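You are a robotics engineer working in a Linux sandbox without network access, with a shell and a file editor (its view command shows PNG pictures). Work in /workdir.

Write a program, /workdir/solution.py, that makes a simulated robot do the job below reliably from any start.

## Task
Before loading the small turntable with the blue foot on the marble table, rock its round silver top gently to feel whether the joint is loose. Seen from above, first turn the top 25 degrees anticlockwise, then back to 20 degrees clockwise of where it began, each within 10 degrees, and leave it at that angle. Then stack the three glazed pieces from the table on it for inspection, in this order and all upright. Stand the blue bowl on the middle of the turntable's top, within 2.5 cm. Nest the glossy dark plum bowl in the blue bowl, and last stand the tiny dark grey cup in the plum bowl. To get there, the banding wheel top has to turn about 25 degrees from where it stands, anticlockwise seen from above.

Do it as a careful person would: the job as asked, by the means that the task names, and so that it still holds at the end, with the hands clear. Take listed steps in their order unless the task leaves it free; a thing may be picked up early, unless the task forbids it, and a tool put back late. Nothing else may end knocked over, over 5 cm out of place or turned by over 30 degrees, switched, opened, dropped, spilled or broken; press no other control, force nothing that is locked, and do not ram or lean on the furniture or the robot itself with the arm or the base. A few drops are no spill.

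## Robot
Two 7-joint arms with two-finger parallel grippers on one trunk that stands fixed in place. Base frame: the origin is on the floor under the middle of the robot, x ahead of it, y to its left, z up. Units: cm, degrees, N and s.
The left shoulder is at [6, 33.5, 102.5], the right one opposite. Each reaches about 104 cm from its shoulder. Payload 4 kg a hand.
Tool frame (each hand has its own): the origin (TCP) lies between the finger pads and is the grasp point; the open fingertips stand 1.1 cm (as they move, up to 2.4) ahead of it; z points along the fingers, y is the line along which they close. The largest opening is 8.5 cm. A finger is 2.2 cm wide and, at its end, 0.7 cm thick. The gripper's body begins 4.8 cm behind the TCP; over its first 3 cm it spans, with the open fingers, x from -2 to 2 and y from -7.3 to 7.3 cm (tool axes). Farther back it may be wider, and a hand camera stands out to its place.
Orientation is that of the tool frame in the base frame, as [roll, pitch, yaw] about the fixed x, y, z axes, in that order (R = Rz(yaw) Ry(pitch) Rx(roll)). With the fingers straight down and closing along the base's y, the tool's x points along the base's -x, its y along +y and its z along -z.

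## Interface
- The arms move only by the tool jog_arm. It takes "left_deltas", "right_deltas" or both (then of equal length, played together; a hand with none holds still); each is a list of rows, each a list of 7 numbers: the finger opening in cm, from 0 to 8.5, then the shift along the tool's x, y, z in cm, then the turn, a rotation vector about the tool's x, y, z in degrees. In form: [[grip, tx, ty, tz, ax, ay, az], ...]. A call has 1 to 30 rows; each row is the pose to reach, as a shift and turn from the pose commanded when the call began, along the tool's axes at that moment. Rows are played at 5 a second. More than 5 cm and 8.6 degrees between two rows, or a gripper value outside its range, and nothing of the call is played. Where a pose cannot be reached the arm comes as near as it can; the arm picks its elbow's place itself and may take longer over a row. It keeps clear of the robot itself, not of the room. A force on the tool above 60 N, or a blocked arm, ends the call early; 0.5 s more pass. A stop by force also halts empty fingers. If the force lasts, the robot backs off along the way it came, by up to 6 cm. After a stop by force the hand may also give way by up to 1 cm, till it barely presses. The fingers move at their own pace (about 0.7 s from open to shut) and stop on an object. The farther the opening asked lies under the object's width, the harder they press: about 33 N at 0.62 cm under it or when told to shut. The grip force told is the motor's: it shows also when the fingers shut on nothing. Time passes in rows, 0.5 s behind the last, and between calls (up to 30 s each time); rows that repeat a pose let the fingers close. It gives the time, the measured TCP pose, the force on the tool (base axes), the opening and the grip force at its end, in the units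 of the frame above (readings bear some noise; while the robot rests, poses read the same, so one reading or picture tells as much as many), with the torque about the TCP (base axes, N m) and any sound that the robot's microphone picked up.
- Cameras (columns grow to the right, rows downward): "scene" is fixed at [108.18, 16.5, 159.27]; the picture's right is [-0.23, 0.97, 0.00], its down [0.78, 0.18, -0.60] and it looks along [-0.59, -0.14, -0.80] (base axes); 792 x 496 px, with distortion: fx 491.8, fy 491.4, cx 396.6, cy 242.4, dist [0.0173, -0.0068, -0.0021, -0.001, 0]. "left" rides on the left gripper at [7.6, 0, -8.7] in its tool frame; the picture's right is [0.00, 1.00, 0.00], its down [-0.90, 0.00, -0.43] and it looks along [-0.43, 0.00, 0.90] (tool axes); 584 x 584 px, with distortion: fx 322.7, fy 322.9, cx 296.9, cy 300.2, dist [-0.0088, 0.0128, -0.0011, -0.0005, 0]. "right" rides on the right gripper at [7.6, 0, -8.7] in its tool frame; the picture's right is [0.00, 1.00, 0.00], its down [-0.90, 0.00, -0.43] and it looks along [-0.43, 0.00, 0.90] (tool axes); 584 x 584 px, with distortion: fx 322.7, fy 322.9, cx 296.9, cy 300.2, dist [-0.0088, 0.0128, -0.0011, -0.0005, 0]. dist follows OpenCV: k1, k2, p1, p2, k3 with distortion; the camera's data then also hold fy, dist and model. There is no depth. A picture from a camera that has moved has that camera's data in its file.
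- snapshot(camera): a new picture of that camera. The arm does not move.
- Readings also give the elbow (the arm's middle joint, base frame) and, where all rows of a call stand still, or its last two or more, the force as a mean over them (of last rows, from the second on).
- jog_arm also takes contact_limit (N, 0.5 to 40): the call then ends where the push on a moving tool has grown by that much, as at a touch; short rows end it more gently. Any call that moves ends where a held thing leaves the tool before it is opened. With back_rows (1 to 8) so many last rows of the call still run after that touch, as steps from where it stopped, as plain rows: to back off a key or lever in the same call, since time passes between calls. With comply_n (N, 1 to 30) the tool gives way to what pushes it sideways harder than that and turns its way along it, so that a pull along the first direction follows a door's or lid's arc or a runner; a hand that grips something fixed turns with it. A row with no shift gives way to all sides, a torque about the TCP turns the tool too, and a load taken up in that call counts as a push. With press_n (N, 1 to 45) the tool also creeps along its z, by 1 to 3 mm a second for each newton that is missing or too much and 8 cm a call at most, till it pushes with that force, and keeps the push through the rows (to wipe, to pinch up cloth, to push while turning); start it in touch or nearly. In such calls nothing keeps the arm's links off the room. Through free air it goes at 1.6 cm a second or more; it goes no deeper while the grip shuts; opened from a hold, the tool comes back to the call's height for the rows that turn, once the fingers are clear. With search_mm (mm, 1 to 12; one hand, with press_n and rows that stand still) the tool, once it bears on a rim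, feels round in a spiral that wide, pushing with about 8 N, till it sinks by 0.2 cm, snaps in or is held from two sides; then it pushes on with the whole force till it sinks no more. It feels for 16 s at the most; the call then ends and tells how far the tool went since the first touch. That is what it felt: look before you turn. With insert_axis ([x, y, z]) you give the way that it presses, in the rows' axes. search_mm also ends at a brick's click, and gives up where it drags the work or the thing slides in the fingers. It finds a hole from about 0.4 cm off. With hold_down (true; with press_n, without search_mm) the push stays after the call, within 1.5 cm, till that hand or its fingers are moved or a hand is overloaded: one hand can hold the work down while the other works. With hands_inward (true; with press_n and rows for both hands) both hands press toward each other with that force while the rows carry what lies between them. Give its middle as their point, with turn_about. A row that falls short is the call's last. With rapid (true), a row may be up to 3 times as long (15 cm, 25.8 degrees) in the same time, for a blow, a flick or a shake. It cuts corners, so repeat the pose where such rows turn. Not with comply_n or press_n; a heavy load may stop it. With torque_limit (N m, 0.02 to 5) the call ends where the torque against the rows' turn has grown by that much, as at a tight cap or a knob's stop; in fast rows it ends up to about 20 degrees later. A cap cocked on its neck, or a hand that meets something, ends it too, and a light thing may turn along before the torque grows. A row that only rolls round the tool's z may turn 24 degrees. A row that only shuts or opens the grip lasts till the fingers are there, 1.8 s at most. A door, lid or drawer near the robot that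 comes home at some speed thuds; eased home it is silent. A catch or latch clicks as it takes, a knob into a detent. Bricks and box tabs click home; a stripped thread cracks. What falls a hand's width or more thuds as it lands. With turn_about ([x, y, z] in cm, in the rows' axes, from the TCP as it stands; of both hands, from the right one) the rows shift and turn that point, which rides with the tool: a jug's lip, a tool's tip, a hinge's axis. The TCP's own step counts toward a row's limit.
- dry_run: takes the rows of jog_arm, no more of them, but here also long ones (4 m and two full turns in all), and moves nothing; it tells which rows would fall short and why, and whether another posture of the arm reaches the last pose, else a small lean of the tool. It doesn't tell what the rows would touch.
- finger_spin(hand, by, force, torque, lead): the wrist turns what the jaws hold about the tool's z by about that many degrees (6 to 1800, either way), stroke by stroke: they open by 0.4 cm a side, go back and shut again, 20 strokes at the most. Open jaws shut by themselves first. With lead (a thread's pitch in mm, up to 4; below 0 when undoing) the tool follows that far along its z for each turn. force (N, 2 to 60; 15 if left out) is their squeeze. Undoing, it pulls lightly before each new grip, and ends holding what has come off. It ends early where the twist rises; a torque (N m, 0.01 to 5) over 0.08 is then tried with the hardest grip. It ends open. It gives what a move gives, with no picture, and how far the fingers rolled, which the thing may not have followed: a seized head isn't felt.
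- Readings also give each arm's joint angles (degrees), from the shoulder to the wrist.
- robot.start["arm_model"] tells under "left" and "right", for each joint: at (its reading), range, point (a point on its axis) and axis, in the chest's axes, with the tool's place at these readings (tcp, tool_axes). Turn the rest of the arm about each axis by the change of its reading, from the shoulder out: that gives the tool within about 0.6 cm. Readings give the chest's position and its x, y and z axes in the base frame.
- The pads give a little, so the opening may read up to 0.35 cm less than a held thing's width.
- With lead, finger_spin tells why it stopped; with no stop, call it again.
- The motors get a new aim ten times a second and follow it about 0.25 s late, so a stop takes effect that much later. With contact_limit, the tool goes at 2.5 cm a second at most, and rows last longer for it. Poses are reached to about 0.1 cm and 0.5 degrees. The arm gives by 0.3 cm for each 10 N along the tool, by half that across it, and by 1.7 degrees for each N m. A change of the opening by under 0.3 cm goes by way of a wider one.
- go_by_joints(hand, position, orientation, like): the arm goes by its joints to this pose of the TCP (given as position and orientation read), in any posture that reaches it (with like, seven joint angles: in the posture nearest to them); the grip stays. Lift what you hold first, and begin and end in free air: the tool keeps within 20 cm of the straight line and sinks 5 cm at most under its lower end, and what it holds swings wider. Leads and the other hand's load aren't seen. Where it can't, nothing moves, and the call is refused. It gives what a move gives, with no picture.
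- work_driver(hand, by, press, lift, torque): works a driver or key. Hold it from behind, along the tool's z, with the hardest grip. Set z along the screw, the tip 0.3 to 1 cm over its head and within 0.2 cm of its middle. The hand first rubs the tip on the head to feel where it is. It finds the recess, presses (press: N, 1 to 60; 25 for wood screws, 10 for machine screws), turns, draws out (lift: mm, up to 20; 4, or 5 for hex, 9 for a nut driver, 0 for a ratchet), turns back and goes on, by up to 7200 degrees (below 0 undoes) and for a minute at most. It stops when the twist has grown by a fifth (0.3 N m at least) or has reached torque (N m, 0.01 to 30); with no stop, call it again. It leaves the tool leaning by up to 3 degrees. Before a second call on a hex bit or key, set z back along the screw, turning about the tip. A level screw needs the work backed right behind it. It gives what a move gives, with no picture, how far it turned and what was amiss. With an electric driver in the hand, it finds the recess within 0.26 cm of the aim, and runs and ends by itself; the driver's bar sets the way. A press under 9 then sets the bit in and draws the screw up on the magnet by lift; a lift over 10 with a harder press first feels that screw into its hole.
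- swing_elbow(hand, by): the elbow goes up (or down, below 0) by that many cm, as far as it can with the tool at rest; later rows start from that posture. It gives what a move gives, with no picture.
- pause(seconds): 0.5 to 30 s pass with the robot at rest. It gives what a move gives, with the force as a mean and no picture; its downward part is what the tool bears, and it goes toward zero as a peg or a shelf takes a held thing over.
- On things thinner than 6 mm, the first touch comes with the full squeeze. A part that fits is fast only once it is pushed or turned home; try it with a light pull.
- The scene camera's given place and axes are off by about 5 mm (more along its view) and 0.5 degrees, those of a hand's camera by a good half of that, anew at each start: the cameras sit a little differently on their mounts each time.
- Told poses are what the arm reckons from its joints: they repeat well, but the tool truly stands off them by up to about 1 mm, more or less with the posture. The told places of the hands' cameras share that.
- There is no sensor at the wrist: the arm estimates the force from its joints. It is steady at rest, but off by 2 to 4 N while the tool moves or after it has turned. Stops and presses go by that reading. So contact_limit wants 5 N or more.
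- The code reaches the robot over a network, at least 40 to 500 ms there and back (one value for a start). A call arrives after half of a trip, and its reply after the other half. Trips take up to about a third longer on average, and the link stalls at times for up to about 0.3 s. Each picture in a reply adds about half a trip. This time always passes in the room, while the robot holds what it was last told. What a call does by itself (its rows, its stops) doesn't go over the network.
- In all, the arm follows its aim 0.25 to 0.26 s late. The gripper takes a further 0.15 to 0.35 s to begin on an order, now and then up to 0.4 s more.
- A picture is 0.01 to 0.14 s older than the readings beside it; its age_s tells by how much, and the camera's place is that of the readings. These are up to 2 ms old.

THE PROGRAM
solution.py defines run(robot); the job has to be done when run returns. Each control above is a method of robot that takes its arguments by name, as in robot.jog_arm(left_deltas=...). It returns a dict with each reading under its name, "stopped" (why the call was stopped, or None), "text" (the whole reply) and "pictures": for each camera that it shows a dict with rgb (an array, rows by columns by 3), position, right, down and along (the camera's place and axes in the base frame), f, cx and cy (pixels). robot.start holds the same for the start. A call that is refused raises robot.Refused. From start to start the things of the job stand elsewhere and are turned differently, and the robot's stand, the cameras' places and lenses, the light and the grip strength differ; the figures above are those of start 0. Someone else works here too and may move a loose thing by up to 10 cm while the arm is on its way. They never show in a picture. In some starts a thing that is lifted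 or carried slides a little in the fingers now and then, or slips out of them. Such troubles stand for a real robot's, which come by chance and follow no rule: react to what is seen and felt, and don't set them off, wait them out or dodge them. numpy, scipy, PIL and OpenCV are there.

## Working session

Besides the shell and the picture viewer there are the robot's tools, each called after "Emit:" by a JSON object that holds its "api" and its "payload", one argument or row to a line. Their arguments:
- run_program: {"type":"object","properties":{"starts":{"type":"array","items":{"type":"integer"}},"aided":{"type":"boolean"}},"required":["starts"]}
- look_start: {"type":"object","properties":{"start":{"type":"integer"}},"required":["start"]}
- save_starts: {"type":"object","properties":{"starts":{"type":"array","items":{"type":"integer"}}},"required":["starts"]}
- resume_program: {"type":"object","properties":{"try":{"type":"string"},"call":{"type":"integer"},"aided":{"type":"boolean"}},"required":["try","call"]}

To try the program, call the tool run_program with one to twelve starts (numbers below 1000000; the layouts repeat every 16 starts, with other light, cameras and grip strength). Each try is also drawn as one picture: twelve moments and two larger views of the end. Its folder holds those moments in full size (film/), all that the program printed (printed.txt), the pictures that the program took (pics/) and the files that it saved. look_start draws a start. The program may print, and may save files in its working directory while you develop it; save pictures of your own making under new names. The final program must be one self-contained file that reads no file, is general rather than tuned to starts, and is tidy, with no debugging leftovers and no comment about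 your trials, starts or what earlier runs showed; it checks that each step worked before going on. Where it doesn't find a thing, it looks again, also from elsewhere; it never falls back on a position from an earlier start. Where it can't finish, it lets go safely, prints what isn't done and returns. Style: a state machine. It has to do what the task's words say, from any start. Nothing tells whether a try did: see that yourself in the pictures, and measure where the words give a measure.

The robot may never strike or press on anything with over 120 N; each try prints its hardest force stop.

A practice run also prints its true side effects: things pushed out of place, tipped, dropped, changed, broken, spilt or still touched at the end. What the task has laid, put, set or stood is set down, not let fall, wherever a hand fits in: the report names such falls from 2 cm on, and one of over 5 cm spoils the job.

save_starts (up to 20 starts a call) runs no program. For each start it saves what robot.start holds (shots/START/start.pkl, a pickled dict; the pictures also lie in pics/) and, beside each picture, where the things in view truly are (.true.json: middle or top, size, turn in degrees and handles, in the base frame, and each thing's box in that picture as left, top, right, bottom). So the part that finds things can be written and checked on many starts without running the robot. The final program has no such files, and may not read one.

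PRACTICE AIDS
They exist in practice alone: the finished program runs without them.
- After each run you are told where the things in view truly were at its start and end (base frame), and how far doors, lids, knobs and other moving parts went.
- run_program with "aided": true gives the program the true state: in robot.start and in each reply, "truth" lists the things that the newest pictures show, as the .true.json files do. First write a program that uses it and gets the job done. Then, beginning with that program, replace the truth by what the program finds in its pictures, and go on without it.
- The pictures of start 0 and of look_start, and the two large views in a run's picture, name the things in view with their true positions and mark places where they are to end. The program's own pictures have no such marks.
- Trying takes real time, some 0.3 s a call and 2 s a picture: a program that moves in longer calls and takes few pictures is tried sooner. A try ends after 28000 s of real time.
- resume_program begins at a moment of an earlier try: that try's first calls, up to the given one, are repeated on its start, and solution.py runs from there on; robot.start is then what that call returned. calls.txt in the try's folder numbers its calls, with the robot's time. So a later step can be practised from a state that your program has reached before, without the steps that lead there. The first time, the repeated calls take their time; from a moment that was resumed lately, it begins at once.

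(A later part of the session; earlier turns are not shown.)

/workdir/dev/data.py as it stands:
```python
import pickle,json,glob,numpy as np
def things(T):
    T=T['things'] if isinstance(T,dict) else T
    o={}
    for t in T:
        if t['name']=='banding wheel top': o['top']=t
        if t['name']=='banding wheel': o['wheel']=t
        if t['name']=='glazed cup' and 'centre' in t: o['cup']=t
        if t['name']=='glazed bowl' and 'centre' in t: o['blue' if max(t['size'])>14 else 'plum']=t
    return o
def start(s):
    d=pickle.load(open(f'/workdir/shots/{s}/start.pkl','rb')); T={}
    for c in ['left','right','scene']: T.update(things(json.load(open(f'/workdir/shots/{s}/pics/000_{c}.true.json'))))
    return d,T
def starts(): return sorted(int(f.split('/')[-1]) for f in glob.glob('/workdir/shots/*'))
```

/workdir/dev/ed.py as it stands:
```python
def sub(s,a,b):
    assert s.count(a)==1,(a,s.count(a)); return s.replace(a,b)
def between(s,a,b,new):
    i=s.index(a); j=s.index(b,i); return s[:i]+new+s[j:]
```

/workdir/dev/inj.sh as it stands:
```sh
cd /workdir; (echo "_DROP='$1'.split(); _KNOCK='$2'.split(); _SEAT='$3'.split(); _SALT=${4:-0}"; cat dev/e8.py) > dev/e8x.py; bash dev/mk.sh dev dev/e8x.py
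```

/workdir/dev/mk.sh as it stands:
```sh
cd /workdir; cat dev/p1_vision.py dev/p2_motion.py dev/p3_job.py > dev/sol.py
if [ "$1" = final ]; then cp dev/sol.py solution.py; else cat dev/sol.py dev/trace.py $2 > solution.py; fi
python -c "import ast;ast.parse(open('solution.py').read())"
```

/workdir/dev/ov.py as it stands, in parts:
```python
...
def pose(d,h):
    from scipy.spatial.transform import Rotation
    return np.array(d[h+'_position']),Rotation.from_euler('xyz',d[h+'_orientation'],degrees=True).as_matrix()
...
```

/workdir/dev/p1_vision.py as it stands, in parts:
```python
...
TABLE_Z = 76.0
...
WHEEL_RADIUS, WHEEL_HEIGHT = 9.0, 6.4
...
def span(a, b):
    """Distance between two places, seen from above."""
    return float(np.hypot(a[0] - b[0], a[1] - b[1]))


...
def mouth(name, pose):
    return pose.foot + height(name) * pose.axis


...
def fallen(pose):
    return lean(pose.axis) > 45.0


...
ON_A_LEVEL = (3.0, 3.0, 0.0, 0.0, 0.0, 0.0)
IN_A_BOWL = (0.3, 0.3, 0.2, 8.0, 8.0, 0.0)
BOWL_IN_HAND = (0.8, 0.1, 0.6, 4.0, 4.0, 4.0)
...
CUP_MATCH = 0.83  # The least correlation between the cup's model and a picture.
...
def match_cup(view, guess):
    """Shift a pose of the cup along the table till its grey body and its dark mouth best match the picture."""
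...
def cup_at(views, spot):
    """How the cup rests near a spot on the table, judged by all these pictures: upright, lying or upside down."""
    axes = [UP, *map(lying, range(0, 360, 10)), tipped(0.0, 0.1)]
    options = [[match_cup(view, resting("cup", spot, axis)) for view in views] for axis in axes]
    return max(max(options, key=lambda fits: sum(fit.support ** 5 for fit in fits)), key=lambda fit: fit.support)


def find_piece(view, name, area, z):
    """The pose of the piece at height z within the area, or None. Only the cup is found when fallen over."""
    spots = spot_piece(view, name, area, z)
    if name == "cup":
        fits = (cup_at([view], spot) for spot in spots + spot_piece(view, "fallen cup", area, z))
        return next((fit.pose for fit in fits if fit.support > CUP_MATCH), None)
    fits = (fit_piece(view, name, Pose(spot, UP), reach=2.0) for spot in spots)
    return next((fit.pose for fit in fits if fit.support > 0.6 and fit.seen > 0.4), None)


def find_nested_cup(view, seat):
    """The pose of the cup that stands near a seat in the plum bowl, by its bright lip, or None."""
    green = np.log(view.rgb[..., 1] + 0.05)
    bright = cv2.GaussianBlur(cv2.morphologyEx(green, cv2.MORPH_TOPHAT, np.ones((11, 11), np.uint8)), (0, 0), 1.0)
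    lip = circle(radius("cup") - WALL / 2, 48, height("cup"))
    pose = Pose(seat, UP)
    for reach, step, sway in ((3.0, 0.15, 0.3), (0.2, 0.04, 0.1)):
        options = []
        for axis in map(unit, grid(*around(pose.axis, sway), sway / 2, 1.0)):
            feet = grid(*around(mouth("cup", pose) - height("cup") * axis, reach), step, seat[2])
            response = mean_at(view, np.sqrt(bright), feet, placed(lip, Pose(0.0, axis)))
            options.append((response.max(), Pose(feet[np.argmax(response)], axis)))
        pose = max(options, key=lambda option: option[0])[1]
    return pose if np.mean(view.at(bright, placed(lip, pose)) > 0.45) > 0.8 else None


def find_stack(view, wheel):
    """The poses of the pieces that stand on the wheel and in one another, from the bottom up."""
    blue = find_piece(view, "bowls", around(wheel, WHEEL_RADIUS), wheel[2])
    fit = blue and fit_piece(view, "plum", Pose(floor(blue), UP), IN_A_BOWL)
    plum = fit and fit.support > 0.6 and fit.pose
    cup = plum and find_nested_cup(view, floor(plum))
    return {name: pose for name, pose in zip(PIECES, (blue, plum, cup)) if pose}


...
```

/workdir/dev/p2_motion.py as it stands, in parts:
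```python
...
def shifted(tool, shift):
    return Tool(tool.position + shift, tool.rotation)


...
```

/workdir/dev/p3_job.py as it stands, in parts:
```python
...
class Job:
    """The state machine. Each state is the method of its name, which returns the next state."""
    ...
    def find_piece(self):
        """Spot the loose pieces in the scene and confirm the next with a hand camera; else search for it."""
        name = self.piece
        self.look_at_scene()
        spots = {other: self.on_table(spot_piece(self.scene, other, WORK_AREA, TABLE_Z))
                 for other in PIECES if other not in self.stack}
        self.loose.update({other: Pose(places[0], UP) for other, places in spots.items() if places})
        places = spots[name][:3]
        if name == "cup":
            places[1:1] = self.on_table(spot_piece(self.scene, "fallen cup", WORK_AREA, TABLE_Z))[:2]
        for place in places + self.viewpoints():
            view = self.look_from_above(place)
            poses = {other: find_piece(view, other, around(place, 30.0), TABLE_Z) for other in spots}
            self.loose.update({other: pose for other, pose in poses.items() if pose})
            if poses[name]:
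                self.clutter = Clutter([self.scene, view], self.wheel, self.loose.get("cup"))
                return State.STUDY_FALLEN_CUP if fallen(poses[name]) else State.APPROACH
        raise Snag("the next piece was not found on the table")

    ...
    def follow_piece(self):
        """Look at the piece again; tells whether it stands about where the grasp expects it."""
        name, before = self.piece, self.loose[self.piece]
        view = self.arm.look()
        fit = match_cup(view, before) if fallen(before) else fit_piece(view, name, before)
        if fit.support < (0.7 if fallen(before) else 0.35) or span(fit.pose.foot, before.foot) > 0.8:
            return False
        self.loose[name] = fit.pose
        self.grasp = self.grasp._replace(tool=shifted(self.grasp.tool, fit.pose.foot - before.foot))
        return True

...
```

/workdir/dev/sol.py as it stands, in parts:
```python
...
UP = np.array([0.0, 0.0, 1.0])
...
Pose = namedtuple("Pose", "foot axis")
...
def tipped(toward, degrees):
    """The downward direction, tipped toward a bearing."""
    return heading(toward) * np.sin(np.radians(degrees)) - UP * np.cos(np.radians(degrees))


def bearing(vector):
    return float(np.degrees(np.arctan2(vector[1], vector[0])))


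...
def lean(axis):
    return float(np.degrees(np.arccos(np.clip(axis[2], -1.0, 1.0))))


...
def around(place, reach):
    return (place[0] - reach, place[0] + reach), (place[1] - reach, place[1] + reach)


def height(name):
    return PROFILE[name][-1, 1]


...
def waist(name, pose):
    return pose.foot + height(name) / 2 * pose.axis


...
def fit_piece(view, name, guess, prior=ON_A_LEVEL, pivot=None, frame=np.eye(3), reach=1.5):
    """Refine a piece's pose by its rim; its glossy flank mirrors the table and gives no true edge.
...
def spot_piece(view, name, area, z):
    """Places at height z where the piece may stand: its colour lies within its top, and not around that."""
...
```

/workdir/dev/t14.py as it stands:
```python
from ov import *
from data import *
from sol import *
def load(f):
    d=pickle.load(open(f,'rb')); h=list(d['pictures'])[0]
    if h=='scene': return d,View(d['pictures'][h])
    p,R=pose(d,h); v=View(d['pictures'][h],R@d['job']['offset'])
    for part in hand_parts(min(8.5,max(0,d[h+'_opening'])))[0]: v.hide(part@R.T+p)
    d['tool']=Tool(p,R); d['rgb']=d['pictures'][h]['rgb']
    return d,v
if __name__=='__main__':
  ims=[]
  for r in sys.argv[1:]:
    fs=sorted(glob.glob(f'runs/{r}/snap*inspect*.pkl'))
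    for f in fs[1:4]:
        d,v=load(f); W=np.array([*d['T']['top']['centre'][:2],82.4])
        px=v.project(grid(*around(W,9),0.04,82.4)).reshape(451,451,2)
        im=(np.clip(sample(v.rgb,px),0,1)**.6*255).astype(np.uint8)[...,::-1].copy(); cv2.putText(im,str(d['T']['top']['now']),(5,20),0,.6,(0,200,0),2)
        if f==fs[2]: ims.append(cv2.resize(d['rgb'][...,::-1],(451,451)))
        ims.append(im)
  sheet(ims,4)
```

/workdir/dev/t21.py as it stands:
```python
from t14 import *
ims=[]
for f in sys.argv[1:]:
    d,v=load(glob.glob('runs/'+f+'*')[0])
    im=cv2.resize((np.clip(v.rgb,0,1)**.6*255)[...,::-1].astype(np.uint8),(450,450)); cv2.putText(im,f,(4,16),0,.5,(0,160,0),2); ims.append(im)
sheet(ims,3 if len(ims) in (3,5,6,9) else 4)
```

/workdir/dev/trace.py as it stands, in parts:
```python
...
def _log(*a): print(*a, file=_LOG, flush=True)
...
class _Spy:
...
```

```bash
cd /workdir; bash dev/inj.sh "blue plum cup" "" "" 1; cat dev/rep2.py
```

```text
import sys,re,glob,numpy as np
for r in sorted(sum([glob.glob(f'/workdir/runs/{a}*') for a in sys.argv[1:]],[]),key=lambda s:(s.split('_')[0],int(s.split('start')[1]))):
    L=open(r+'/log.txt').read().split('\n'); st={}; falls=[]; state=''; op=8; extra=[]
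    for i,l in enumerate(L):
        if re.match('[A-Z_]+ ',l): state=l.split(); views=0
        if l.startswith('!!') or 'PUT_BACK' in l: extra.append(state[1]+':'+l.strip()[8:70])
        if 'False' in l and 'follow' in l: extra.append('moved-'+state[1]+'@'+state[0][:4])
        if l.startswith('TURN_WHEEL') and 'blue' not in l: extra.append(l)
        if 'read_wheel' in l:
            views+=1
            if views>1: extra.append(f'view{views}-{state[1]}')
        if '> grasp' in l:
            m=re.search(r'grasp (.)\w+ (\S+) .*tip (\d+).*roll (\S+) stretch (\S+) fit (.)\w+ room (\S+) risk (\S+)',l)
            if m[6]=='F' or float(m[7])<1.5 or float(m[8])>.002: extra.append(f'{state[1]} {m[2]} tip{m[3]} {m[6]} room{m[7]} risk{m[8]}')
        m=re.match(r'  (\d+) (\w+)',l)
        if m:
            prev=dict(st)
            for n,v in re.findall(r' (blue|plum|cup)=(\(.*?\))',l): st[n]=eval(v)
            for v in re.findall(r' top=(\S+)',l): st['top']=float(v)
            o=re.search(r' o=(\S+)',l)
            if o:
                o=float(o[1])
                if state[0]=='SET_DOWN' and o>op+.6:
                    n=state[1]; falls.append(f"{prev[n][0][2]-st[n][0][2]:.1f}/{prev[n][2]}")
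                op=o
    print(r.split('/')[-1],st['top'],[st[n][2] for n in ('blue','plum','cup') if n in st],*falls,extra)
```

Emit:
{"api": "run_program", "payload": {
  "starts": [1,6,7,9,12,14],
  "aided": true
}}

```text
start 1: the program ran to its end; ended at 304 s after 152 calls; force stops 0; side effects: none; picture: runs/019_start1/film.png
truly, at the start (base frame, cm): banding wheel top middle [55.0, 1.0, 81.7], turned to 90.0 degrees (shut 0.0, open 360.0); glazed bowl middle [59.3, -27.8, 79.1], turned 166.0 degrees; banding wheel plate top [55.0, 1.0, 82.4], turned 180.0 degrees; glazed bowl middle [83.7, -14.6, 78.8], turned 72.0 degrees; glazed bowl top [59.3, -27.8, 76.6], turned 166.0 degrees; glazed cup middle [66.3, 38.5, 78.3], turned -79.0 degrees; plum bowl top [83.7, -14.6, 76.6], turned 72.0 degrees; banding wheel middle [55.0, 1.0, 78.1], turned 90.0 degrees; calliper leg middle [52.9, -39.7, 76.6], turned to 0.0 degrees (shut 0.0, open 60.0); calliper wing nut middle [45.5, -42.0, 77.4], turned to 0.0 degrees (shut 0.0, open 180.0); wooden callipers middle [54.3, -43.8, 76.9], turned 180.0 degrees; stirring stick middle [77.9, 22.0, 85.3], turned -177.0 degrees; lid middle [85.0, -41.0, 104.7], turned -100.0 degrees; glaze brush middle [77.1, 23.0, 85.4], turned -174.0 degrees; wine glass middle [72.0, -51.0, 85.7], turned 180.0 degrees; white wine bottle middle [85.0, -41.0, 90.8], turned -100.0 degrees
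truly, at the end (base frame, cm): banding wheel top middle [55.0, 1.0, 81.7], turned to 74.8 degrees (shut 0.0, open 360.0); glazed bowl middle [55.2, 0.9, 85.6], turned -140.0 degrees; banding wheel plate top [55.0, 1.0, 82.4], turned 165.0 degrees; glazed bowl middle [55.1, 0.8, 85.9], turned 112.0 degrees; glazed bowl top [55.2, 0.9, 83.0], turned -140.0 degrees; glazed cup middle [55.0, 0.6, 86.0], turned -114.0 degrees; plum bowl top [55.1, 0.8, 83.6], turned 112.0 degrees; calliper wing nut middle [45.5, -42.0, 77.4], turned to 0.0 degrees (shut 0.0, open 180.0); calliper leg middle [52.9, -39.7, 76.6], turned to 0.0 degrees (shut 0.0, open 60.0); wooden callipers middle [54.3, -43.8, 76.9], turned 180.0 degrees; rubber stamp middle [51.0, -60.0, 79.5], turned -90.0 degrees; wine glass middle [72.0, -51.0, 85.7], turned 180.0 degrees
truly, parts that move: banding wheel top turns from 0 (shut) to 360 (open) degrees: 90 at the start, 70.6 to 113.7 on the way, 74.8 at the end; calliper leg turns from 0 (shut) to 60 (open) degrees: 0 at the start, 0 to 0 on the way, 0 at the end; calliper wing nut turns from 0 (shut) to 180 (open) degrees: 0 at the start, 0 to 0 on the way, 0 at the end
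Done: the top was rocked and stands at -17 degrees, with the pieces stacked on it.

start 6: the program ran to its end; ended at 781 s after 291 calls; force stops 0; side effects: plum bowl was dropped, not set down; glazed bowl was let fall 16 cm into its place; picture: runs/019_start6/film.png
truly, at the start (base frame, cm): banding wheel top middle [55.0, -4.0, 81.7], turned to 90.0 degrees (shut 0.0, open 360.0); glazed bowl middle [62.4, -34.1, 79.1], turned -6.0 degrees; banding wheel plate top [55.0, -4.0, 82.4], turned 180.0 degrees; glazed bowl middle [83.7, -12.1, 78.8], turned -132.0 degrees; glazed bowl top [62.4, -34.1, 76.6], turned -6.0 degrees; glazed cup middle [56.3, 32.9, 78.3], turned 157.0 degrees; plum bowl top [83.7, -12.1, 76.6], turned -132.0 degrees; banding wheel middle [55.0, -4.0, 78.1], turned 90.0 degrees; stirring stick middle [77.9, 17.0, 85.3], turned -177.0 degrees; glaze brush middle [77.1, 18.0, 85.4], turned -174.0 degrees; calliper wing nut middle [45.5, -47.0, 77.4], turned to 0.0 degrees (shut 0.0, open 180.0); calliper leg middle [52.9, -44.7, 76.6], turned to 0.0 degrees (shut 0.0, open 60.0)
truly, at the end (base frame, cm): banding wheel top middle [55.0, -4.0, 81.7], turned to 71.7 degrees (shut 0.0, open 360.0); glazed bowl middle [54.7, -4.0, 85.6], turned 25.0 degrees; glazed bowl middle [66.4, -11.5, 79.7], turned -89.0 degrees; glazed cup middle [56.3, 32.9, 78.3], turned 157.0 degrees; plum bowl top [65.7, -11.0, 77.6], turned -89.0 degrees; calliper wing nut middle [45.5, -47.0, 77.4], turned to 0.0 degrees (shut 0.0, open 180.0); calliper leg middle [52.9, -44.7, 76.6], turned to 0.0 degrees (shut 0.0, open 60.0); wooden callipers middle [54.3, -48.8, 76.9], turned -180.0 degrees; unfired clay bowl middle [55.0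, 62.0, 78.7], turned -180.0 degrees; wine glass middle [72.0, -56.0, 85.7], turned -180.0 degrees; rubber stamp middle [51.0, -65.0, 79.5], turned -90.0 degrees
truly, parts that move: banding wheel top turns from 0 (shut) to 360 (open) degrees: 90 at the start, 61.2 to 114.6 on the way, 71.7 at the end; calliper wing nut turns from 0 (shut) to 180 (open) degrees: 0 at the start, 0 to 0 on the way, 0 at the end; calliper leg turns from 0 (shut) to 60 (open) degrees: 0 at the start, 0 to 0 on the way, 0 at the end
Not done: nest the plum bowl in the blue bowl.
Not done: stand the cup in the plum bowl.
The last trouble was that the next piece was not found on the table.

start 7: the program ran to its end; ended at 657 s after 284 calls; force stops 0; side effects: plum bowl was dropped, not set down; glazed bowl was let fall 16 cm into its place; picture: runs/019_start7/film.png
truly, at the start (base frame, cm): banding wheel top middle [55.0, 1.0, 81.7], turned to 90.0 degrees (shut 0.0, open 360.0); glazed bowl middle [48.2, -28.0, 79.1], turned -83.0 degrees; banding wheel plate top [55.0, 1.0, 82.4], turned 180.0 degrees; glazed bowl middle [67.9, -16.1, 78.8], turned -5.0 degrees; glazed bowl top [48.2, -28.0, 76.6], turned -83.0 degrees; glazed cup middle [54.2, 31.8, 78.3], turned -112.0 degrees; plum bowl top [67.9, -16.1, 76.6], turned -5.0 degrees; calliper wing nut middle [45.5, -42.0, 77.4], turned to 0.0 degrees (shut 0.0, open 180.0); calliper leg middle [52.9, -39.7, 76.6], turned to 0.0 degrees (shut 0.0, open 60.0); wooden callipers middle [54.3, -43.8, 76.9], turned 180.0 degrees; banding wheel middle [55.0, 1.0, 78.1], turned 90.0 degrees; wine glass middle [72.0, -51.0, 85.7], turned 180.0 degrees; stirring stick middle [77.9, 22.0, 85.3], turned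 -177.0 degrees; glaze brush middle [77.1, 23.0, 85.4], turned -174.0 degrees; rubber stamp middle [51.0, -60.0, 79.5], turned -90.0 degrees
truly, at the end (base frame, cm): banding wheel top middle [55.0, 1.0, 81.7], turned to 71.5 degrees (shut 0.0, open 360.0); glazed bowl middle [55.1, 1.4, 85.6], turned -9.0 degrees; banding wheel plate top [55.0, 1.0, 82.4], turned 161.0 degrees; glazed bowl middle [62.4, -10.6, 79.7], turned 2.0 degrees; glazed bowl top [55.1, 1.4, 83.0], turned -9.0 degrees; glazed cup middle [54.2, 31.8, 78.3], turned -112.0 degrees; plum bowl top [61.9, -9.8, 77.6], turned 2.0 degrees; calliper wing nut middle [45.5, -42.0, 77.4], turned to 0.0 degrees (shut 0.0, open 180.0); calliper leg middle [52.9, -39.7, 76.6], turned to 0.0 degrees (shut 0.0, open 60.0); wooden callipers middle [54.3, -43.8, 76.9], turned 180.0 degrees; rubber stamp middle [51.0, -60.0, 79.5], turned -90.0 degrees; wine glass middle [72.0, -51.0, 85.7], turned 180.0 degrees
truly, parts that move: banding wheel top turns from 0 (shut) to 360 (open) degrees: 90 at the start, 70.1 to 114.4 on the way, 71.5 at the end; calliper wing nut turns from 0 (shut) to 180 (open) degrees: 0 at the start, 0 to 0 on the way, 0 at the end; calliper leg turns from 0 (shut) to 60 (open) degrees: 0 at the start, 0 to 0 on the way, 0 at the end
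Not done: nest the plum bowl in the blue bowl.
Not done: stand the cup in the plum bowl.
The last trouble was that the next piece was not found on the table.

start 9: the program ran to its end; ended at 429 s after 220 calls; force stops 0; side effects: none; picture: runs/019_start9/film.png
truly, at the start (base frame, cm): banding wheel top middle [60.0, 1.0, 81.7], turned to 90.0 degrees (shut 0.0, open 360.0); glazed bowl middle [75.6, -31.7, 79.1], turned -88.0 degrees; banding wheel plate top [60.0, 1.0, 82.4], turned 180.0 degrees; glazed bowl middle [80.0, -8.5, 78.8], turned -42.0 degrees; glazed bowl top [75.6, -31.7, 76.6], turned -88.0 degrees; glazed cup middle [76.0, 12.3, 78.3], turned -156.0 degrees; plum bowl top [80.0, -8.5, 76.6], turned -42.0 degrees; calliper wing nut middle [50.5, -42.0, 77.4], turned to 0.0 degrees (shut 0.0, open 180.0); calliper leg middle [57.9, -39.7, 76.6], turned to 0.0 degrees (shut 0.0, open 60.0); wooden callipers middle [59.3, -43.8, 76.9], turned 180.0 degrees; banding wheel middle [60.0, 1.0, 78.1], turned 90.0 degrees; stirring stick middle [82.9, 22.0, 85.3], turned -177.0 degrees; glaze brush middle [82.1, 23.0, 85.4], turned -174.0 degrees; glaze jar lid middle [83.0, 37.0, 84.4], turned -90.0 degrees; wine glass middle [77.0, -51.0, 85.7], turned 180.0 degrees; brush beaker middle [85.0, 23.0, 80.8], turned 180.0 degrees
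truly, at the end (base frame, cm): banding wheel top middle [60.0, 1.0, 81.7], turned to 72.8 degrees (shut 0.0, open 360.0); glazed bowl middle [60.0, 1.0, 85.6], turned -4.0 degrees; banding wheel plate top [60.0, 1.0, 82.4], turned 163.0 degrees; glazed bowl middle [59.9, 1.0, 85.9], turned 32.0 degrees; glazed bowl top [60.0, 1.0, 83.0], turned -4.0 degrees; glazed cup middle [59.8, 1.1, 86.0], turned -85.0 degrees; plum bowl top [59.9, 1.0, 83.6], turned 32.0 degrees; calliper wing nut middle [50.5, -42.0, 77.4], turned to 0.0 degrees (shut 0.0, open 180.0); calliper leg middle [57.9, -39.7, 76.6], turned to 0.0 degrees (shut 0.0, open 60.0); wooden callipers middle [59.3, -43.8, 76.9], turned 180.0 degrees; rubber stamp middle [56.0, -60.0, 79.5], turned -90.0 degrees
truly, parts that move: banding wheel top turns from 0 (shut) to 360 (open) degrees: 90 at the start, 70.3 to 114.8 on the way, 72.8 at the end; calliper wing nut turns from 0 (shut) to 180 (open) degrees: 0 at the start, 0 to 0 on the way, 0 at the end; calliper leg turns from 0 (shut) to 60 (open) degrees: 0 at the start, 0 to 0 on the way, 0 at the end
Done: the top was rocked and stands at -18 degrees, with the pieces stacked on it.

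start 12: the program ran to its end; ended at 322 s after 154 calls; force stops 0; side effects: none; picture: runs/019_start12/film.png
truly, at the start (base frame, cm): banding wheel top middle [55.0, -4.0, 81.7], turned to 90.0 degrees (shut 0.0, open 360.0); glazed bowl middle [74.0, -32.2, 79.1], turned -8.0 degrees; banding wheel plate top [55.0, -4.0, 82.4], turned 180.0 degrees; glazed bowl middle [76.6, -12.7, 78.8], turned -137.0 degrees; glazed bowl top [74.0, -32.2, 76.6], turned -8.0 degrees; glazed cup middle [61.6, 34.3, 78.3], turned 85.0 degrees; plum bowl top [76.6, -12.7, 76.6], turned -137.0 degrees; calliper wing nut middle [45.5, -47.0, 77.4], turned to 0.0 degrees (shut 0.0, open 180.0); calliper leg middle [52.9, -44.7, 76.6], turned to 0.0 degrees (shut 0.0, open 60.0); stirring stick middle [77.9, 17.0, 85.3], turned -177.0 degrees; glaze brush middle [77.1, 18.0, 85.4], turned -174.0 degrees; glaze jar lid middle [78.0, 32.0, 84.4], turned -90.0 degrees; wooden callipers middle [54.3, -48.8, 76.9], turned 180.0 degrees; banding wheel middle [55.0, -4.0, 78.1], turned 90.0 degrees; glaze jar middle [78.0, 32.0, 80.4], turned -90.0 degrees; brush beaker middle [80.0, 18.0, 80.8], turned 180.0 degrees
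truly, at the end (base frame, cm): banding wheel top middle [55.0, -4.0, 81.7], turned to 69.4 degrees (shut 0.0, open 360.0); glazed bowl middle [54.8, -4.2, 85.6], turned 63.0 degrees; banding wheel plate top [55.0, -4.0, 82.4], turned 159.0 degrees; glazed bowl middle [54.7, -4.2, 85.9], turned -153.0 degrees; glazed bowl top [54.8, -4.2, 83.0], turned 63.0 degrees; glazed cup middle [54.8, -4.2, 86.0], turned 41.0 degrees; plum bowl top [54.7, -4.2, 83.6], turned -153.0 degrees; calliper wing nut middle [45.5, -47.0, 77.4], turned to 0.0 degrees (shut 0.0, open 180.0); calliper leg middle [52.9, -44.7, 76.6], turned to 0.0 degrees (shut 0.0, open 60.0); wooden callipers middle [54.3, -48.8, 76.9], turned 180.0 degrees; unfired clay bowl middle [55.0, 62.0, 78.7], turned 180.0 degrees; wine glass middle [72.0, -56.0, 85.7], turned 180.0 degrees; rubber stamp middle [51.0, -65.0, 79.5], turned -90.0 degrees
truly, parts that move: banding wheel top turns from 0 (shut) to 360 (open) degrees: 90 at the start, 69.4 to 114.9 on the way, 69.4 at the end; calliper wing nut turns from 0 (shut) to 180 (open) degrees: 0 at the start, 0 to 0 on the way, 0 at the end; calliper leg turns from 0 (shut) to 60 (open) degrees: 0 at the start, 0 to 0 on the way, 0 at the end
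Done: the top was rocked and stands at -22 degrees, with the pieces stacked on it.

start 14: the program ran to its end; ended at 741 s after 313 calls; force stops 0; side effects: plum bowl was dropped, not set down; glazed bowl was let fall 16 cm into its place; picture: runs/019_start14/film.png
truly, at the start (base frame, cm): banding wheel top middle [60.0, 1.0, 81.7], turned to 90.0 degrees (shut 0.0, open 360.0); glazed bowl middle [60.2, -24.2, 79.1], turned -170.0 degrees; banding wheel plate top [60.0, 1.0, 82.4], turned 180.0 degrees; glazed bowl middle [90.9, -6.8, 78.8], turned 84.0 degrees; glazed bowl top [60.2, -24.2, 76.6], turned -170.0 degrees; glazed cup middle [64.7, 12.9, 78.3], turned 103.0 degrees; plum bowl top [90.9, -6.8, 76.6], turned 84.0 degrees; calliper wing nut middle [50.5, -42.0, 77.4], turned to 0.0 degrees (shut 0.0, open 180.0); calliper leg middle [57.9, -39.7, 76.6], turned to 0.0 degrees (shut 0.0, open 60.0); banding wheel middle [60.0, 1.0, 78.1], turned 90.0 degrees; wooden callipers middle [59.3, -43.8, 76.9], turned 180.0 degrees
truly, at the end (base frame, cm): banding wheel top middle [60.0, 1.0, 81.7], turned to 70.2 degrees (shut 0.0, open 360.0); glazed bowl middle [59.8, 0.9, 85.6], turned -114.0 degrees; glazed bowl middle [70.9, -7.0, 79.8], turned 161.0 degrees; glazed bowl top [59.8, 0.9, 83.0], turned -114.0 degrees; glazed cup middle [64.7, 12.9, 78.3], turned 103.0 degrees; calliper wing nut middle [50.5, -42.0, 77.4], turned to 0.0 degrees (shut 0.0, open 180.0); calliper leg middle [57.9, -39.7, 76.6], turned to 0.0 degrees (shut 0.0, open 60.0); wooden callipers middle [59.3, -43.8, 76.9], turned 180.0 degrees; rubber stamp middle [56.0, -60.0, 79.5], turned -90.0 degrees
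truly, parts that move: banding wheel top turns from 0 (shut) to 360 (open) degrees: 90 at the start, 69.1 to 115 on the way, 70.2 at the end; calliper wing nut turns from 0 (shut) to 180 (open) degrees: 0 at the start, 0 to 0 on the way, 0 at the end; calliper leg turns from 0 (shut) to 60 (open) degrees: 0 at the start, 0 to 0 on the way, 0 at the end
Not done: nest the plum bowl in the blue bowl.
Not done: stand the cup in the plum bowl.
The last trouble was that the next piece was not found on the table.
```

```bash
cd /workdir; python dev/rep2.py 019; for s in 6 7 14; do grep -A3 "INJECT drop plum" runs/019_start$s/log.txt | cut -c1-220; tail -1 runs/019_start$s/log.txt | cut -c1-300; ls runs/019_start$s | grep findpiece-plum | head -9 | tr '\n' ' '; echo; done; grep -h "held thing left" runs/0{0,1}*/log.txt | grep -v SNAG | cut -c1-200
```

```text
019_start1 74.8 [0, 0, 0] 0.0/0 1.4/3 0.0/0 ["blue:T drop blue ('lift', 0.35795289485708204)", "blue:lift Snag('the right arm did not get where it should: injected", "plum:T drop plum ('lift', 0.8500334619454343)", "plum:lift Snag('the right arm did not get where it should: injected", "cup:T drop cup ('lift', 0.3264604808685873)", "cup:lift Snag('the left arm did not get where it should: injected "]
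019_start6 71.7 [0, 23, 0] 0.4/1 ["blue:T drop blue ('lift', 0.41889626851667194)", "blue:lift Snag('the right arm did not get where it should: injected", "plum:T drop plum ('carry', 0.6678690897815872)", "plum:carry Snag('the right arm did not get where it should: injecte", 'TURN_WHEEL plum', "plum:find_piece Snag('the next piece was not found on the table')", "plum:find_piece Snag('the next piece was not found on the table')", "plum:find_piece Snag('the next piece was not found on the table')", "plum:find_piece Snag('the next piece was not found on the table')", "plum:find_piece Snag('the next piece was not found on the table')", "plum:find_piece Snag('the next piece was not found on the table')", "plum:find_piece Snag('the next piece was not found on the table')", "plum:find_piece Snag('the next piece was not found on the table')"]
019_start7 71.5 [0, 24, 0] 0.0/1 ['moved-blue@APPR', "blue:T drop blue ('lift', 0.16026868317546641)", "blue:lift Snag('the right arm did not get where it should: injected", "plum:T drop plum ('carry', 0.468199783380304)", "plum:carry Snag('the right arm did not get where it should: injecte", 'TURN_WHEEL plum', "plum:find_piece Snag('the next piece was not found on the table')", "plum:find_piece Snag('the next piece was not found on the table')", "plum:find_piece Snag('the next piece was not found on the table')", "plum:find_piece Snag('the next piece was not found on the table')", "plum:find_piece Snag('the next piece was not found on the table')", "plum:find_piece Snag('the next piece was not found on the table')", "plum:find_piece Snag('the next piece was not found on the table')", "plum:find_piece Snag('the next piece was not found on the table')"]
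019_start9 72.8 [0, 0, 0] 0.2/1 1.6/3 0.0/83 0.1/2 0.0/1 ["blue:T drop blue ('carry', 0.15019501422904533)", "blue:carry Snag('the right arm did not get where it should: injecte", "plum:T drop plum ('lift', 0.42438743946309043)", "plum:lift Snag('the right arm did not get where it should: injected", "cup:T drop cup ('carry', 0.48700916927734494)", "cup:carry Snag('the left arm did not get where it should: injected", 'cup 7.0 tip0 F room5.6 risk0.0000', 'cup 7.0 tip30 F room11.6 risk0.0000']
019_start12 69.4 [0, 0, 0] 0.3/0 1.5/2 0.0/1 ["blue:T drop blue ('lift', 0.886253947642445)", "blue:lift Snag('the right arm did not get where it should: injected", "plum:T drop plum ('carry', 0.14513392737186062)", "plum:carry Snag('the right arm did not get where it should: injecte", "cup:T drop cup ('lift', 0.3463033895417371)", "cup:lift Snag('the left arm did not get where it should: injected "]
019_start14 70.2 [0, 29, 0] 0.2/0 ["blue:T drop blue ('lift', 0.15532507322172892)", "blue:lift Snag('the right arm did not get where it should: injected", "plum:T drop plum ('carry', 0.5929236989406169)", "plum:carry Snag('the right arm did not get where it should: injecte", "plum:find_piece Snag('the next piece was not found on the table')", "plum:find_piece Snag('the next piece was not found on the table')", "plum:find_piece Snag('the next piece was not found on the table')", "plum:find_piece Snag('the next piece was not found on the table')", "plum:find_piece Snag('the next piece was not found on the table')", "plum:find_piece Snag('the next piece was not found on the table')", "plum:find_piece Snag('the next piece was not found on the table')", "plum:find_piece Snag('the next piece was not found on the table')", "plum:find_piece Snag('the next piece was not found on the table')"]
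!! INJECT drop plum ('carry', 0.6678690897815872)
  80 jog_ r t=169.2 P=[57.18,-10.08,100.03] o=1.12 F=[0.4,0.6,0.2] J6,7=[62.3,76.5] top=61.2 blue=([54.7,-4.0,85.6],15.0,0) plum=([66.1,-11.9,79.7],-88.0,25) 
  81 jog_ r t=171.0 P=[57.18,-10.08,100.04] o=0.0 F=[0.7,0.7,0.3] J6,7=[62.3,76.5] 
!! SNAG carry Snag('the right arm did not get where it should: injected drop')
END ['nest the plum bowl in the blue bowl', 'stand the cup in the plum bowl'] {'top': ([55.0, -4.0, 81.7], None, 71.7), 'blue': ([54.7, -4.0, 85.6], 0, None), 'plum': ([66.4, -11.5, 79.7], 23, None), 'cup': ([56.3, 32.9, 78.3], 0, None), 'wheel': ([55.0, -4.0, 78.1], 0, None)}
snap066_scene_findpiece-plum.pkl snap068_right_findpiece-plum.pkl snap093_scene_findpiece-plum.pkl snap097_right_findpiece-plum.pkl snap101_left_findpiece-plum.pkl snap104_right_findpiece-plum.pkl snap107_left_findpiece-plum.pkl snap109_left_findpiece-plum.pkl snap112_right_findpiece-plum.pkl 
!! INJECT drop plum ('carry', 0.468199783380304)
  90 jog_ r t=176.4 P=[57.07,-12.01,99.93] o=0.99 F=[-0.8,1.4,-2.1] J6,7=[69.8,66.9] top=73.8 blue=([55.1,1.4,85.6],-6.0,0) plum=([62.1,-10.8,79.7],5.0,24) 
  91 jog_ r t=178.1 P=[57.07,-12.0,99.92] o=0.0 F=[-0.6,1.1,-2.2] J6,7=[69.8,66.9] top=80.1 blue=([55.0,1.4,85.6],0.0,0) plum=([62.4,-10.5,79.6],2.0,23) 
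!! SNAG carry Snag('the right arm did not get where it should: injected drop')
END ['nest the plum bowl in the blue bowl', 'stand the cup in the plum bowl'] {'top': ([55.0, 1.0, 81.7], None, 71.5), 'blue': ([55.1, 1.4, 85.6], 0, None), 'plum': ([62.4, -10.6, 79.7], 24, None), 'cup': ([54.2, 31.8, 78.3], 0, None), 'wheel': ([55.0, 1.0, 78.1], 0, None)}
snap076_scene_findpiece-plum.pkl snap078_right_findpiece-plum.pkl snap103_scene_findpiece-plum.pkl snap105_right_findpiece-plum.pkl snap108_left_findpiece-plum.pkl snap111_right_findpiece-plum.pkl snap114_left_findpiece-plum.pkl snap116_left_findpiece-plum.pkl snap119_right_findpiece-plum.pkl 
!! INJECT drop plum ('carry', 0.5929236989406169)
  81 jog_ r t=148.9 P=[66.38,-6.26,99.53] o=1.09 F=[2.4,-0.1,0.1] J6,7=[66.8,67.5] top=70.6 blue=([59.8,0.9,85.6],-114.0,0) plum=([71.0,-6.9,79.8],160.0,29) 
  82 jog_ r t=150.6 P=[66.38,-6.26,99.53] o=0.0 F=[2.7,-0.2,0.0] J6,7=[66.8,67.5] top=70.2 plum=([70.9,-7.0,79.8],161.0,29) 
!! SNAG carry Snag('the right arm did not get where it should: injected drop')
END ['nest the plum bowl in the blue bowl', 'stand the cup in the plum bowl'] {'top': ([60.0, 1.0, 81.7], None, 70.2), 'blue': ([59.8, 0.9, 85.6], 0, None), 'plum': ([70.9, -7.0, 79.8], 29, None), 'cup': ([64.7, 12.9, 78.3], 0, None), 'wheel': ([60.0, 1.0, 78.1], 0, None)}
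snap067_scene_findpiece-plum.pkl snap069_right_findpiece-plum.pkl snap086_scene_findpiece-plum.pkl snap090_right_findpiece-plum.pkl snap094_left_findpiece-plum.pkl snap097_right_findpiece-plum.pkl snap100_left_findpiece-plum.pkl snap102_left_findpiece-plum.pkl snap105_right_findpiece-plum.pkl 
  37 jog_ r t=76.9 P=[53.47,-21.71,91.08] o=0.0 F=[-1.3,1.1,-0.4] J6,7=[58.4,17.0] blue=([51.7,-23.6,80.1],146.0,25) stopped in row 2 (right hand): the held thing left the tool; the commanded pose is 
  36 jog_ r t=74.8 P=[57.98,-23.36,91.27] o=0.0 F=[-2.4,-0.5,0.8] J6,7=[41.4,57.2] blue=([60.0,-23.3,79.1],177.0,0) stopped in row 6 (right hand): the held thing left the tool; the commanded pose is n
  90 jog_ l t=165.0 P=[69.0,11.44,94.95] o=3.84 F=[0.2,0.9,-1.0] J6,7=[90.7,-8.7] cup=([67.3,14.4,78.2],-13.0,83) stopped in row 12 (left hand): the held thing left the tool; the commanded pose is now
  166 jog_ l t=338.2 P=[61.3,9.99,97.02] o=3.79 F=[-1.8,-1.7,0.1] J6,7=[82.6,89.5] top=165.0 blue=([54.9,6.1,85.6],-119.0,0) plum=([54.9,6.1,85.9],-120.0,0) cup=([67.1,20.0,78.8],-34.0,46) stopped in 
  34 jog_ l t=245.9 P=[63.55,17.82,97.09] o=3.79 F=[2.0,-2.5,-2.9] J6,7=[65.8,91.8] cup=([69.3,34.0,78.7],-22.0,54) stopped in row 10 (left hand): the held thing left the tool; the commanded pose is n
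```

```bash
cd /workdir; python dev/t21.py 019_start6/snap093 019_start7/snap103 019_start14/snap086 019_start6/snap097 019_start7/snap105 019_start14/snap090; python dev/slides.py 014 | tail -20 | cut -c1-200
```

```text
014_start211 blue CARRY 1 #36 sank 3.9 tilt 1>21 o 0.53>0.67 z 84.39>91.32
014_start211 blue CARRY 2 #37 sank -2.8 tilt 21>23 o 0.67>0.41 z 91.32>91.28
014_start211 cup CARRY 1 #90 sank 15.3 tilt 0>83 o 4.63>3.84 z 81.79>94.95
014_start211 cup PICK_UP 3 #163 sank 1.6 tilt 83>72 o 4.75>4.03 z 79.72>81.68
014_start213 plum CARRY 2 #58 sank 0.6 tilt 1>3 o 0.36>0.4 z 98.28>98.31
014_start219 blue CARRY 2 #37 sank 0.9 tilt 2>1 o 0.36>0.36 z 91.36>91.28
014_start219 plum CARRY 2 #68 sank 0.1 tilt 1>4 o 0.72>0.51 z 98.22>97.95
```

View /workdir/v/m.png

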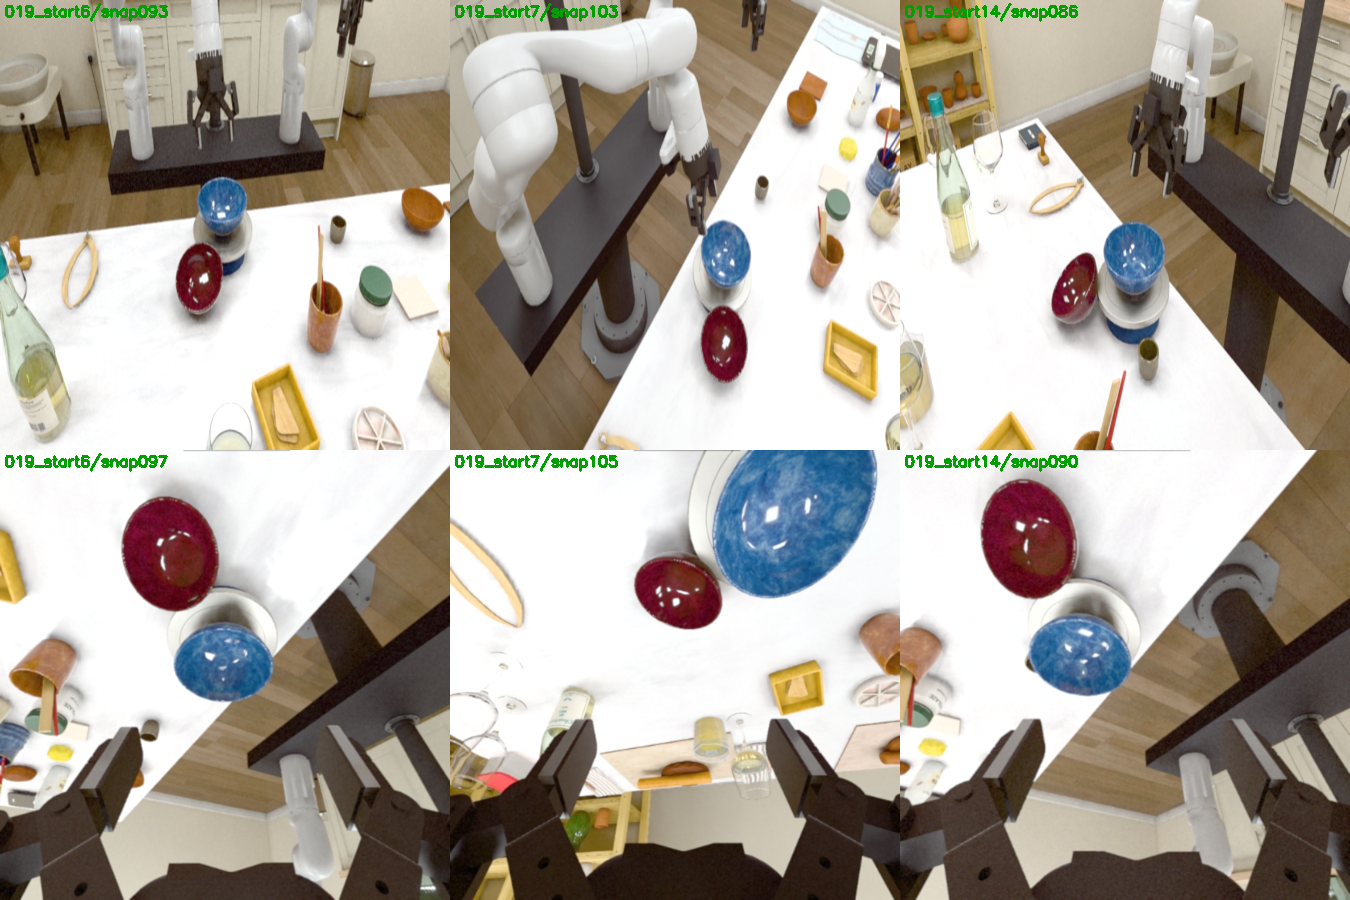

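```bash
cd /workdir; cat > dev/t34.py <<'EOF'
from t14 import *
import time
ATILT=(3.,3.,.7,10.,10.,0.)
TOP={'6':[65.7,-11.0,77.6],'7':[61.9,-9.8,77.6],'14':None}
for r in ('6','7','14'):
    fs=sorted(glob.glob(f'runs/019_start{r}/snap*findpiece-plum.pkl'))[2:10]
    d0,sc=load(fs[0]); T=d0['T']['plum']; c=np.array(T['centre']); print(r,T['centre'],T['tilt'],'away',bearing(c-np.array(d0['T']['top']['centre'])))
    for f in fs[1:]:
        d,v=load(f); t=time.time()
        for spot in spot_piece(v,'plum',around(c,30),76.):
            up=fit_piece(v,'plum',Pose(spot,UP),reach=2.)
            out=[]
            for toward in range(0,360,60):
                ax=tipped(toward,160.); g=Pose(spot+UP*(height('plum')+.6)-height('plum')*ax,ax)
                fit=fit_piece(v,'plum',g,ATILT,reach=2.)
                chk=fit_piece(sc,'plum',fit.pose)
                out.append((fit.support+chk.support,f"{fit.support:.2f} seen {fit.seen:.2f} scene {chk.support:.2f} lean {lean(fit.pose.axis):.0f} to {bearing(fit.pose.axis):.0f} err {(waist('plum',fit.pose)-c).round(1)}"))
            out.sort(reverse=True)
            print(f[-34:-19],f'up {up.support:.2f}',out[0][1],'|',out[-1][1],f'{time.time()-t:.1f}s')
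EOF
python dev/t34.py
```

```text
6 [66.4, -11.5, 79.7] 23 away -33.34070734647699
6/snap097_right up 0.41 0.98 seen 1.00 scene 0.93 lean 22 to -31 err [-0.1 -0.1  0. ] | 0.99 seen 1.00 scene 0.56 lean 37 to -125 err [1.  0.4 0.2] 0.2s
t6/snap101_left up 0.39 0.99 seen 1.00 scene 0.99 lean 22 to -31 err [-0.3  0.1 -0.4] | 0.88 seen 1.00 scene 0.98 lean 21 to -28 err [-0.4  0.2 -0.4] 0.1s
6/snap104_right up 0.40 1.00 seen 1.00 scene 0.93 lean 22 to -31 err [-0.4 -0.4 -0.1] | 1.00 seen 1.00 scene 0.87 lean 24 to -28 err [-0.3 -0.4  0. ] 0.1s
t6/snap109_left up 0.47 1.00 seen 0.87 scene 0.91 lean 23 to -32 err [-0.3  0.3  0.3] | 0.09 seen 1.00 scene 0.15 lean 21 to 125 err [ 7.4 -2.1  0. ] 0.1s
7 [62.4, -10.6, 79.7] 24 away -57.46493284206499
7/snap105_right up 0.33 1.00 seen 1.00 scene 0.99 lean 23 to -58 err [-0.3 -0.1  0.2] | 0.06 seen 1.00 scene 0.16 lean 23 to -179 err [ 7.1 -1.1  0.1] 0.2s
t7/snap108_left up 0.38 1.00 seen 1.00 scene 1.00 lean 22 to -58 err [-0.4  0.3 -0.1] | 0.54 seen 1.00 scene 1.00 lean 19 to -53 err [-0.7  0.6 -0. ] 0.1s
7/snap111_right up 0.42 1.00 seen 1.00 scene 0.99 lean 23 to -59 err [-0.3 -0.2  0. ] | 0.17 seen 1.00 scene 0.72 lean 21 to 102 err [ 1.2 -4.7 -0.1] 0.2s
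t7/snap116_left up 0.53 1.00 seen 0.48 scene 1.00 lean 24 to -57 err [-0.2  0.4 -0.2] | 0.29 seen 0.46 scene 0.68 lean 20 to 119 err [ 1.3 -1.8 -0.1] 0.2s
14 [70.9, -7.0, 79.8] 29 away -36.276619358317
4/snap090_right up 0.35 0.96 seen 1.00 scene 1.00 lean 29 to -33 err [-0.4 -0.2 -0. ] | 0.44 seen 1.00 scene 0.12 lean 39 to -147 err [ 0.8 -0.1 -0. ] 0.1s
4/snap097_right up 0.11 1.00 seen 1.00 scene 1.00 lean 30 to -30 err [-0.  -0.2 -0. ] | 0.21 seen 1.00 scene 0.16 lean 23 to -171 err [ 3.9 -1.3 -0.1] 0.1s
14/snap102_left up 0.25 1.00 seen 1.00 scene 1.00 lean 30 to -32 err [-0.3  0.2  0. ] | 0.19 seen 1.00 scene 0.42 lean 12 to 171 err [-1.7  0.4 -0.2] 0.1s
4/snap105_right up 0.68 1.00 seen 0.49 scene 1.00 lean 28 to -31 err [-0.1 -0.2  0.2] | 0.52 seen 0.31 scene 0.42 lean 13 to 166 err [ 0.  -1.  -0.2] 0.1s
```

```bash
cd /workdir/dev; cat > x3.py <<'EOF'
from ed import *
s=open('p1_vision.py').read()
s=sub(s,"IN_A_BOWL = (0.3","ATILT = (3.0, 3.0, 0.7, 10.0, 10.0, 0.0)\nIN_A_BOWL = (0.3")
s=between(s,"def find_piece(view, name, area, z):","def find_nested_cup",'''def bowl_at(view, scene, name, spot):
    """How a bowl rests near a spot on the table: upright, or leaning the way that the scene bears out."""
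    upright = fit_piece(view, name, Pose(spot, UP), reach=2.0)
    if upright.support > 0.85:
        return upright
    axes = [tipped(toward, 160.0) for toward in range(0, 360, 60)]
    fits = [fit_piece(view, name, Pose(spot + height(name) * (1.1 * UP - axis), axis), ATILT) for axis in axes]
    leaning = max(fits, key=lambda fit: fit.support + fit_piece(scene, name, fit.pose).support)
    return leaning if leaning.support > max(upright.support + 0.15, 0.75) else upright


def first_sound(fits):
    return next((fit.pose for fit in fits if fit.support > 0.6 and fit.seen > 0.4), None)


def find_loose(view, scene, name, area):
    """The pose of the piece on the table within the area, or None."""
    spots = spot_piece(view, name, area, TABLE_Z)
    if name != "cup":
        return first_sound(bowl_at(view, scene, name, spot) for spot in spots)
    fits = (cup_at([view], spot) for spot in spots + spot_piece(view, "fallen cup", area, TABLE_Z))
    return next((fit.pose for fit in fits if fit.support > CUP_MATCH), None)


''')
s=sub(s,'''    blue = find_piece(view, "bowls", around(wheel, WHEEL_RADIUS), wheel[2])
''','''    spots = spot_piece(view, "bowls", around(wheel, WHEEL_RADIUS), wheel[2])
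    blue = first_sound(fit_piece(view, "bowls", Pose(spot, UP), reach=2.0) for spot in spots)
''')
s=sub(s,"How the cup rests near a spot on the table, judged by","How the cup rests near a spot, judged by")
open('p1_vision.py','w').write(s)
s=open('p3_job.py').read()
s=sub(s,"find_piece(view, other, around(place, 30.0), TABLE_Z)","find_loose(view, self.scene, other, around(place, 30.0))")
s=sub(s,"""        fit = match_cup(view, before) if fallen(before) else fit_piece(view, name, before)
        if fit.support < (0.7 if fallen(before) else 0.35) or span(fit.pose.foot, before.foot) > 0.8:
            return False
        self.loose[name] = fit.pose
        self.grasp = self.grasp._replace(tool=shifted(self.grasp.tool, fit.pose.foot - before.foot))
""","""        prior = ATILT if lean(before.axis) > 0.0 else ON_A_LEVEL
        fit = match_cup(view, before) if fallen(before) else fit_piece(view, name, before, prior)
        shift = mouth(name, fit.pose) - mouth(name, before)
        if fit.support < (0.7 if fallen(before) else 0.35) or np.linalg.norm(shift) > 0.8:
            return False
        self.loose[name] = fit.pose
        self.grasp = self.grasp._replace(tool=shifted(self.grasp.tool, shift))
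""")
open('p3_job.py','w').write(s)
EOF
python x3.py; cd ..; cat > dev/e7b.py <<'EOF'
def run(robot):
    j = Job(_Spy(robot)); _J[:] = [j, '']
    j.aims = []
    j.stack = {'blue': Pose(np.array([55,6,82.4]), UP)}
    rw = j.read_wheel
    def r(v): rw(v); j.angle = -20.
    j.read_wheel = r
    try: j.run()
    except Exception: _log(_tb.format_exc()); raise
    _log('END', {n: (t['centre'], t.get('tilt'), t.get('now')) for n, t in _T.items()})
EOF
bash dev/mk.sh dev dev/e7b.py; for s in 6 7 14; do grep -A9 "INJECT drop plum" runs/019_start$s/log.txt | cut -c1-90 | grep -v "^  [0-9]* snap" | tail -6; done; sed -n 80,84p runs/019_start14/calls.txt | cut -c1-100
```

```text
!! SNAG carry Snag('the right arm did not get where it should: injected drop')
RECOVER plum
  82 jog_ r t=172.9 P=[57.15,-10.08,100.07] o=3.01 F=[0.6,1.1,0.1] J6,7=[62.3,76.5] 
INSPECT plum
  83 jog_ r t=176.6 P=[49.19,-5.37,98.03] o=8.51 F=[0.4,-0.5,-0.5] J6,7=[57.9,115.2] 
    > read_wheel [54.99 -4.23 82.4 ] angle -31.0 true -28.8 blue@[54.56 -4.19 85.55] lean 
!! SNAG carry Snag('the right arm did not get where it should: injected drop')
RECOVER plum
  92 jog_ r t=180.1 P=[57.07,-12.01,99.92] o=3.01 F=[-0.5,1.2,-1.9] J6,7=[69.8,66.9] 
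INSPECT plum
  93 jog_ r t=183.8 P=[49.14,-0.78,98.05] o=8.49 F=[2.2,3.3,-5.1] J6,7=[72.1,107.4] 
    > read_wheel [54.95  0.79 82.4 ] angle -11.0 true -9.9 blue@[54.92  1.33 85.55] lean 0
!! SNAG carry Snag('the right arm did not get where it should: injected drop')
RECOVER plum
  83 jog_ r t=152.2 P=[66.38,-6.26,99.53] o=2.99 F=[2.7,-0.3,-0.2] J6,7=[66.8,67.5] 
INSPECT plum
  84 jog_ r t=155.5 P=[54.12,-0.51,97.96] o=8.53 F=[4.0,-2.9,5.4] J6,7=[68.5,115.2] 
    > read_wheel [59.98  0.89 82.4 ] angle -21.0 true -19.8 blue@[59.69  0.83 85.55] lean 
80 147.4 s jog_arm
81 148.9 s jog_arm
82 150.6 s jog_arm
83 152.2 s jog_arm
84 155.5 s jog_arm
```

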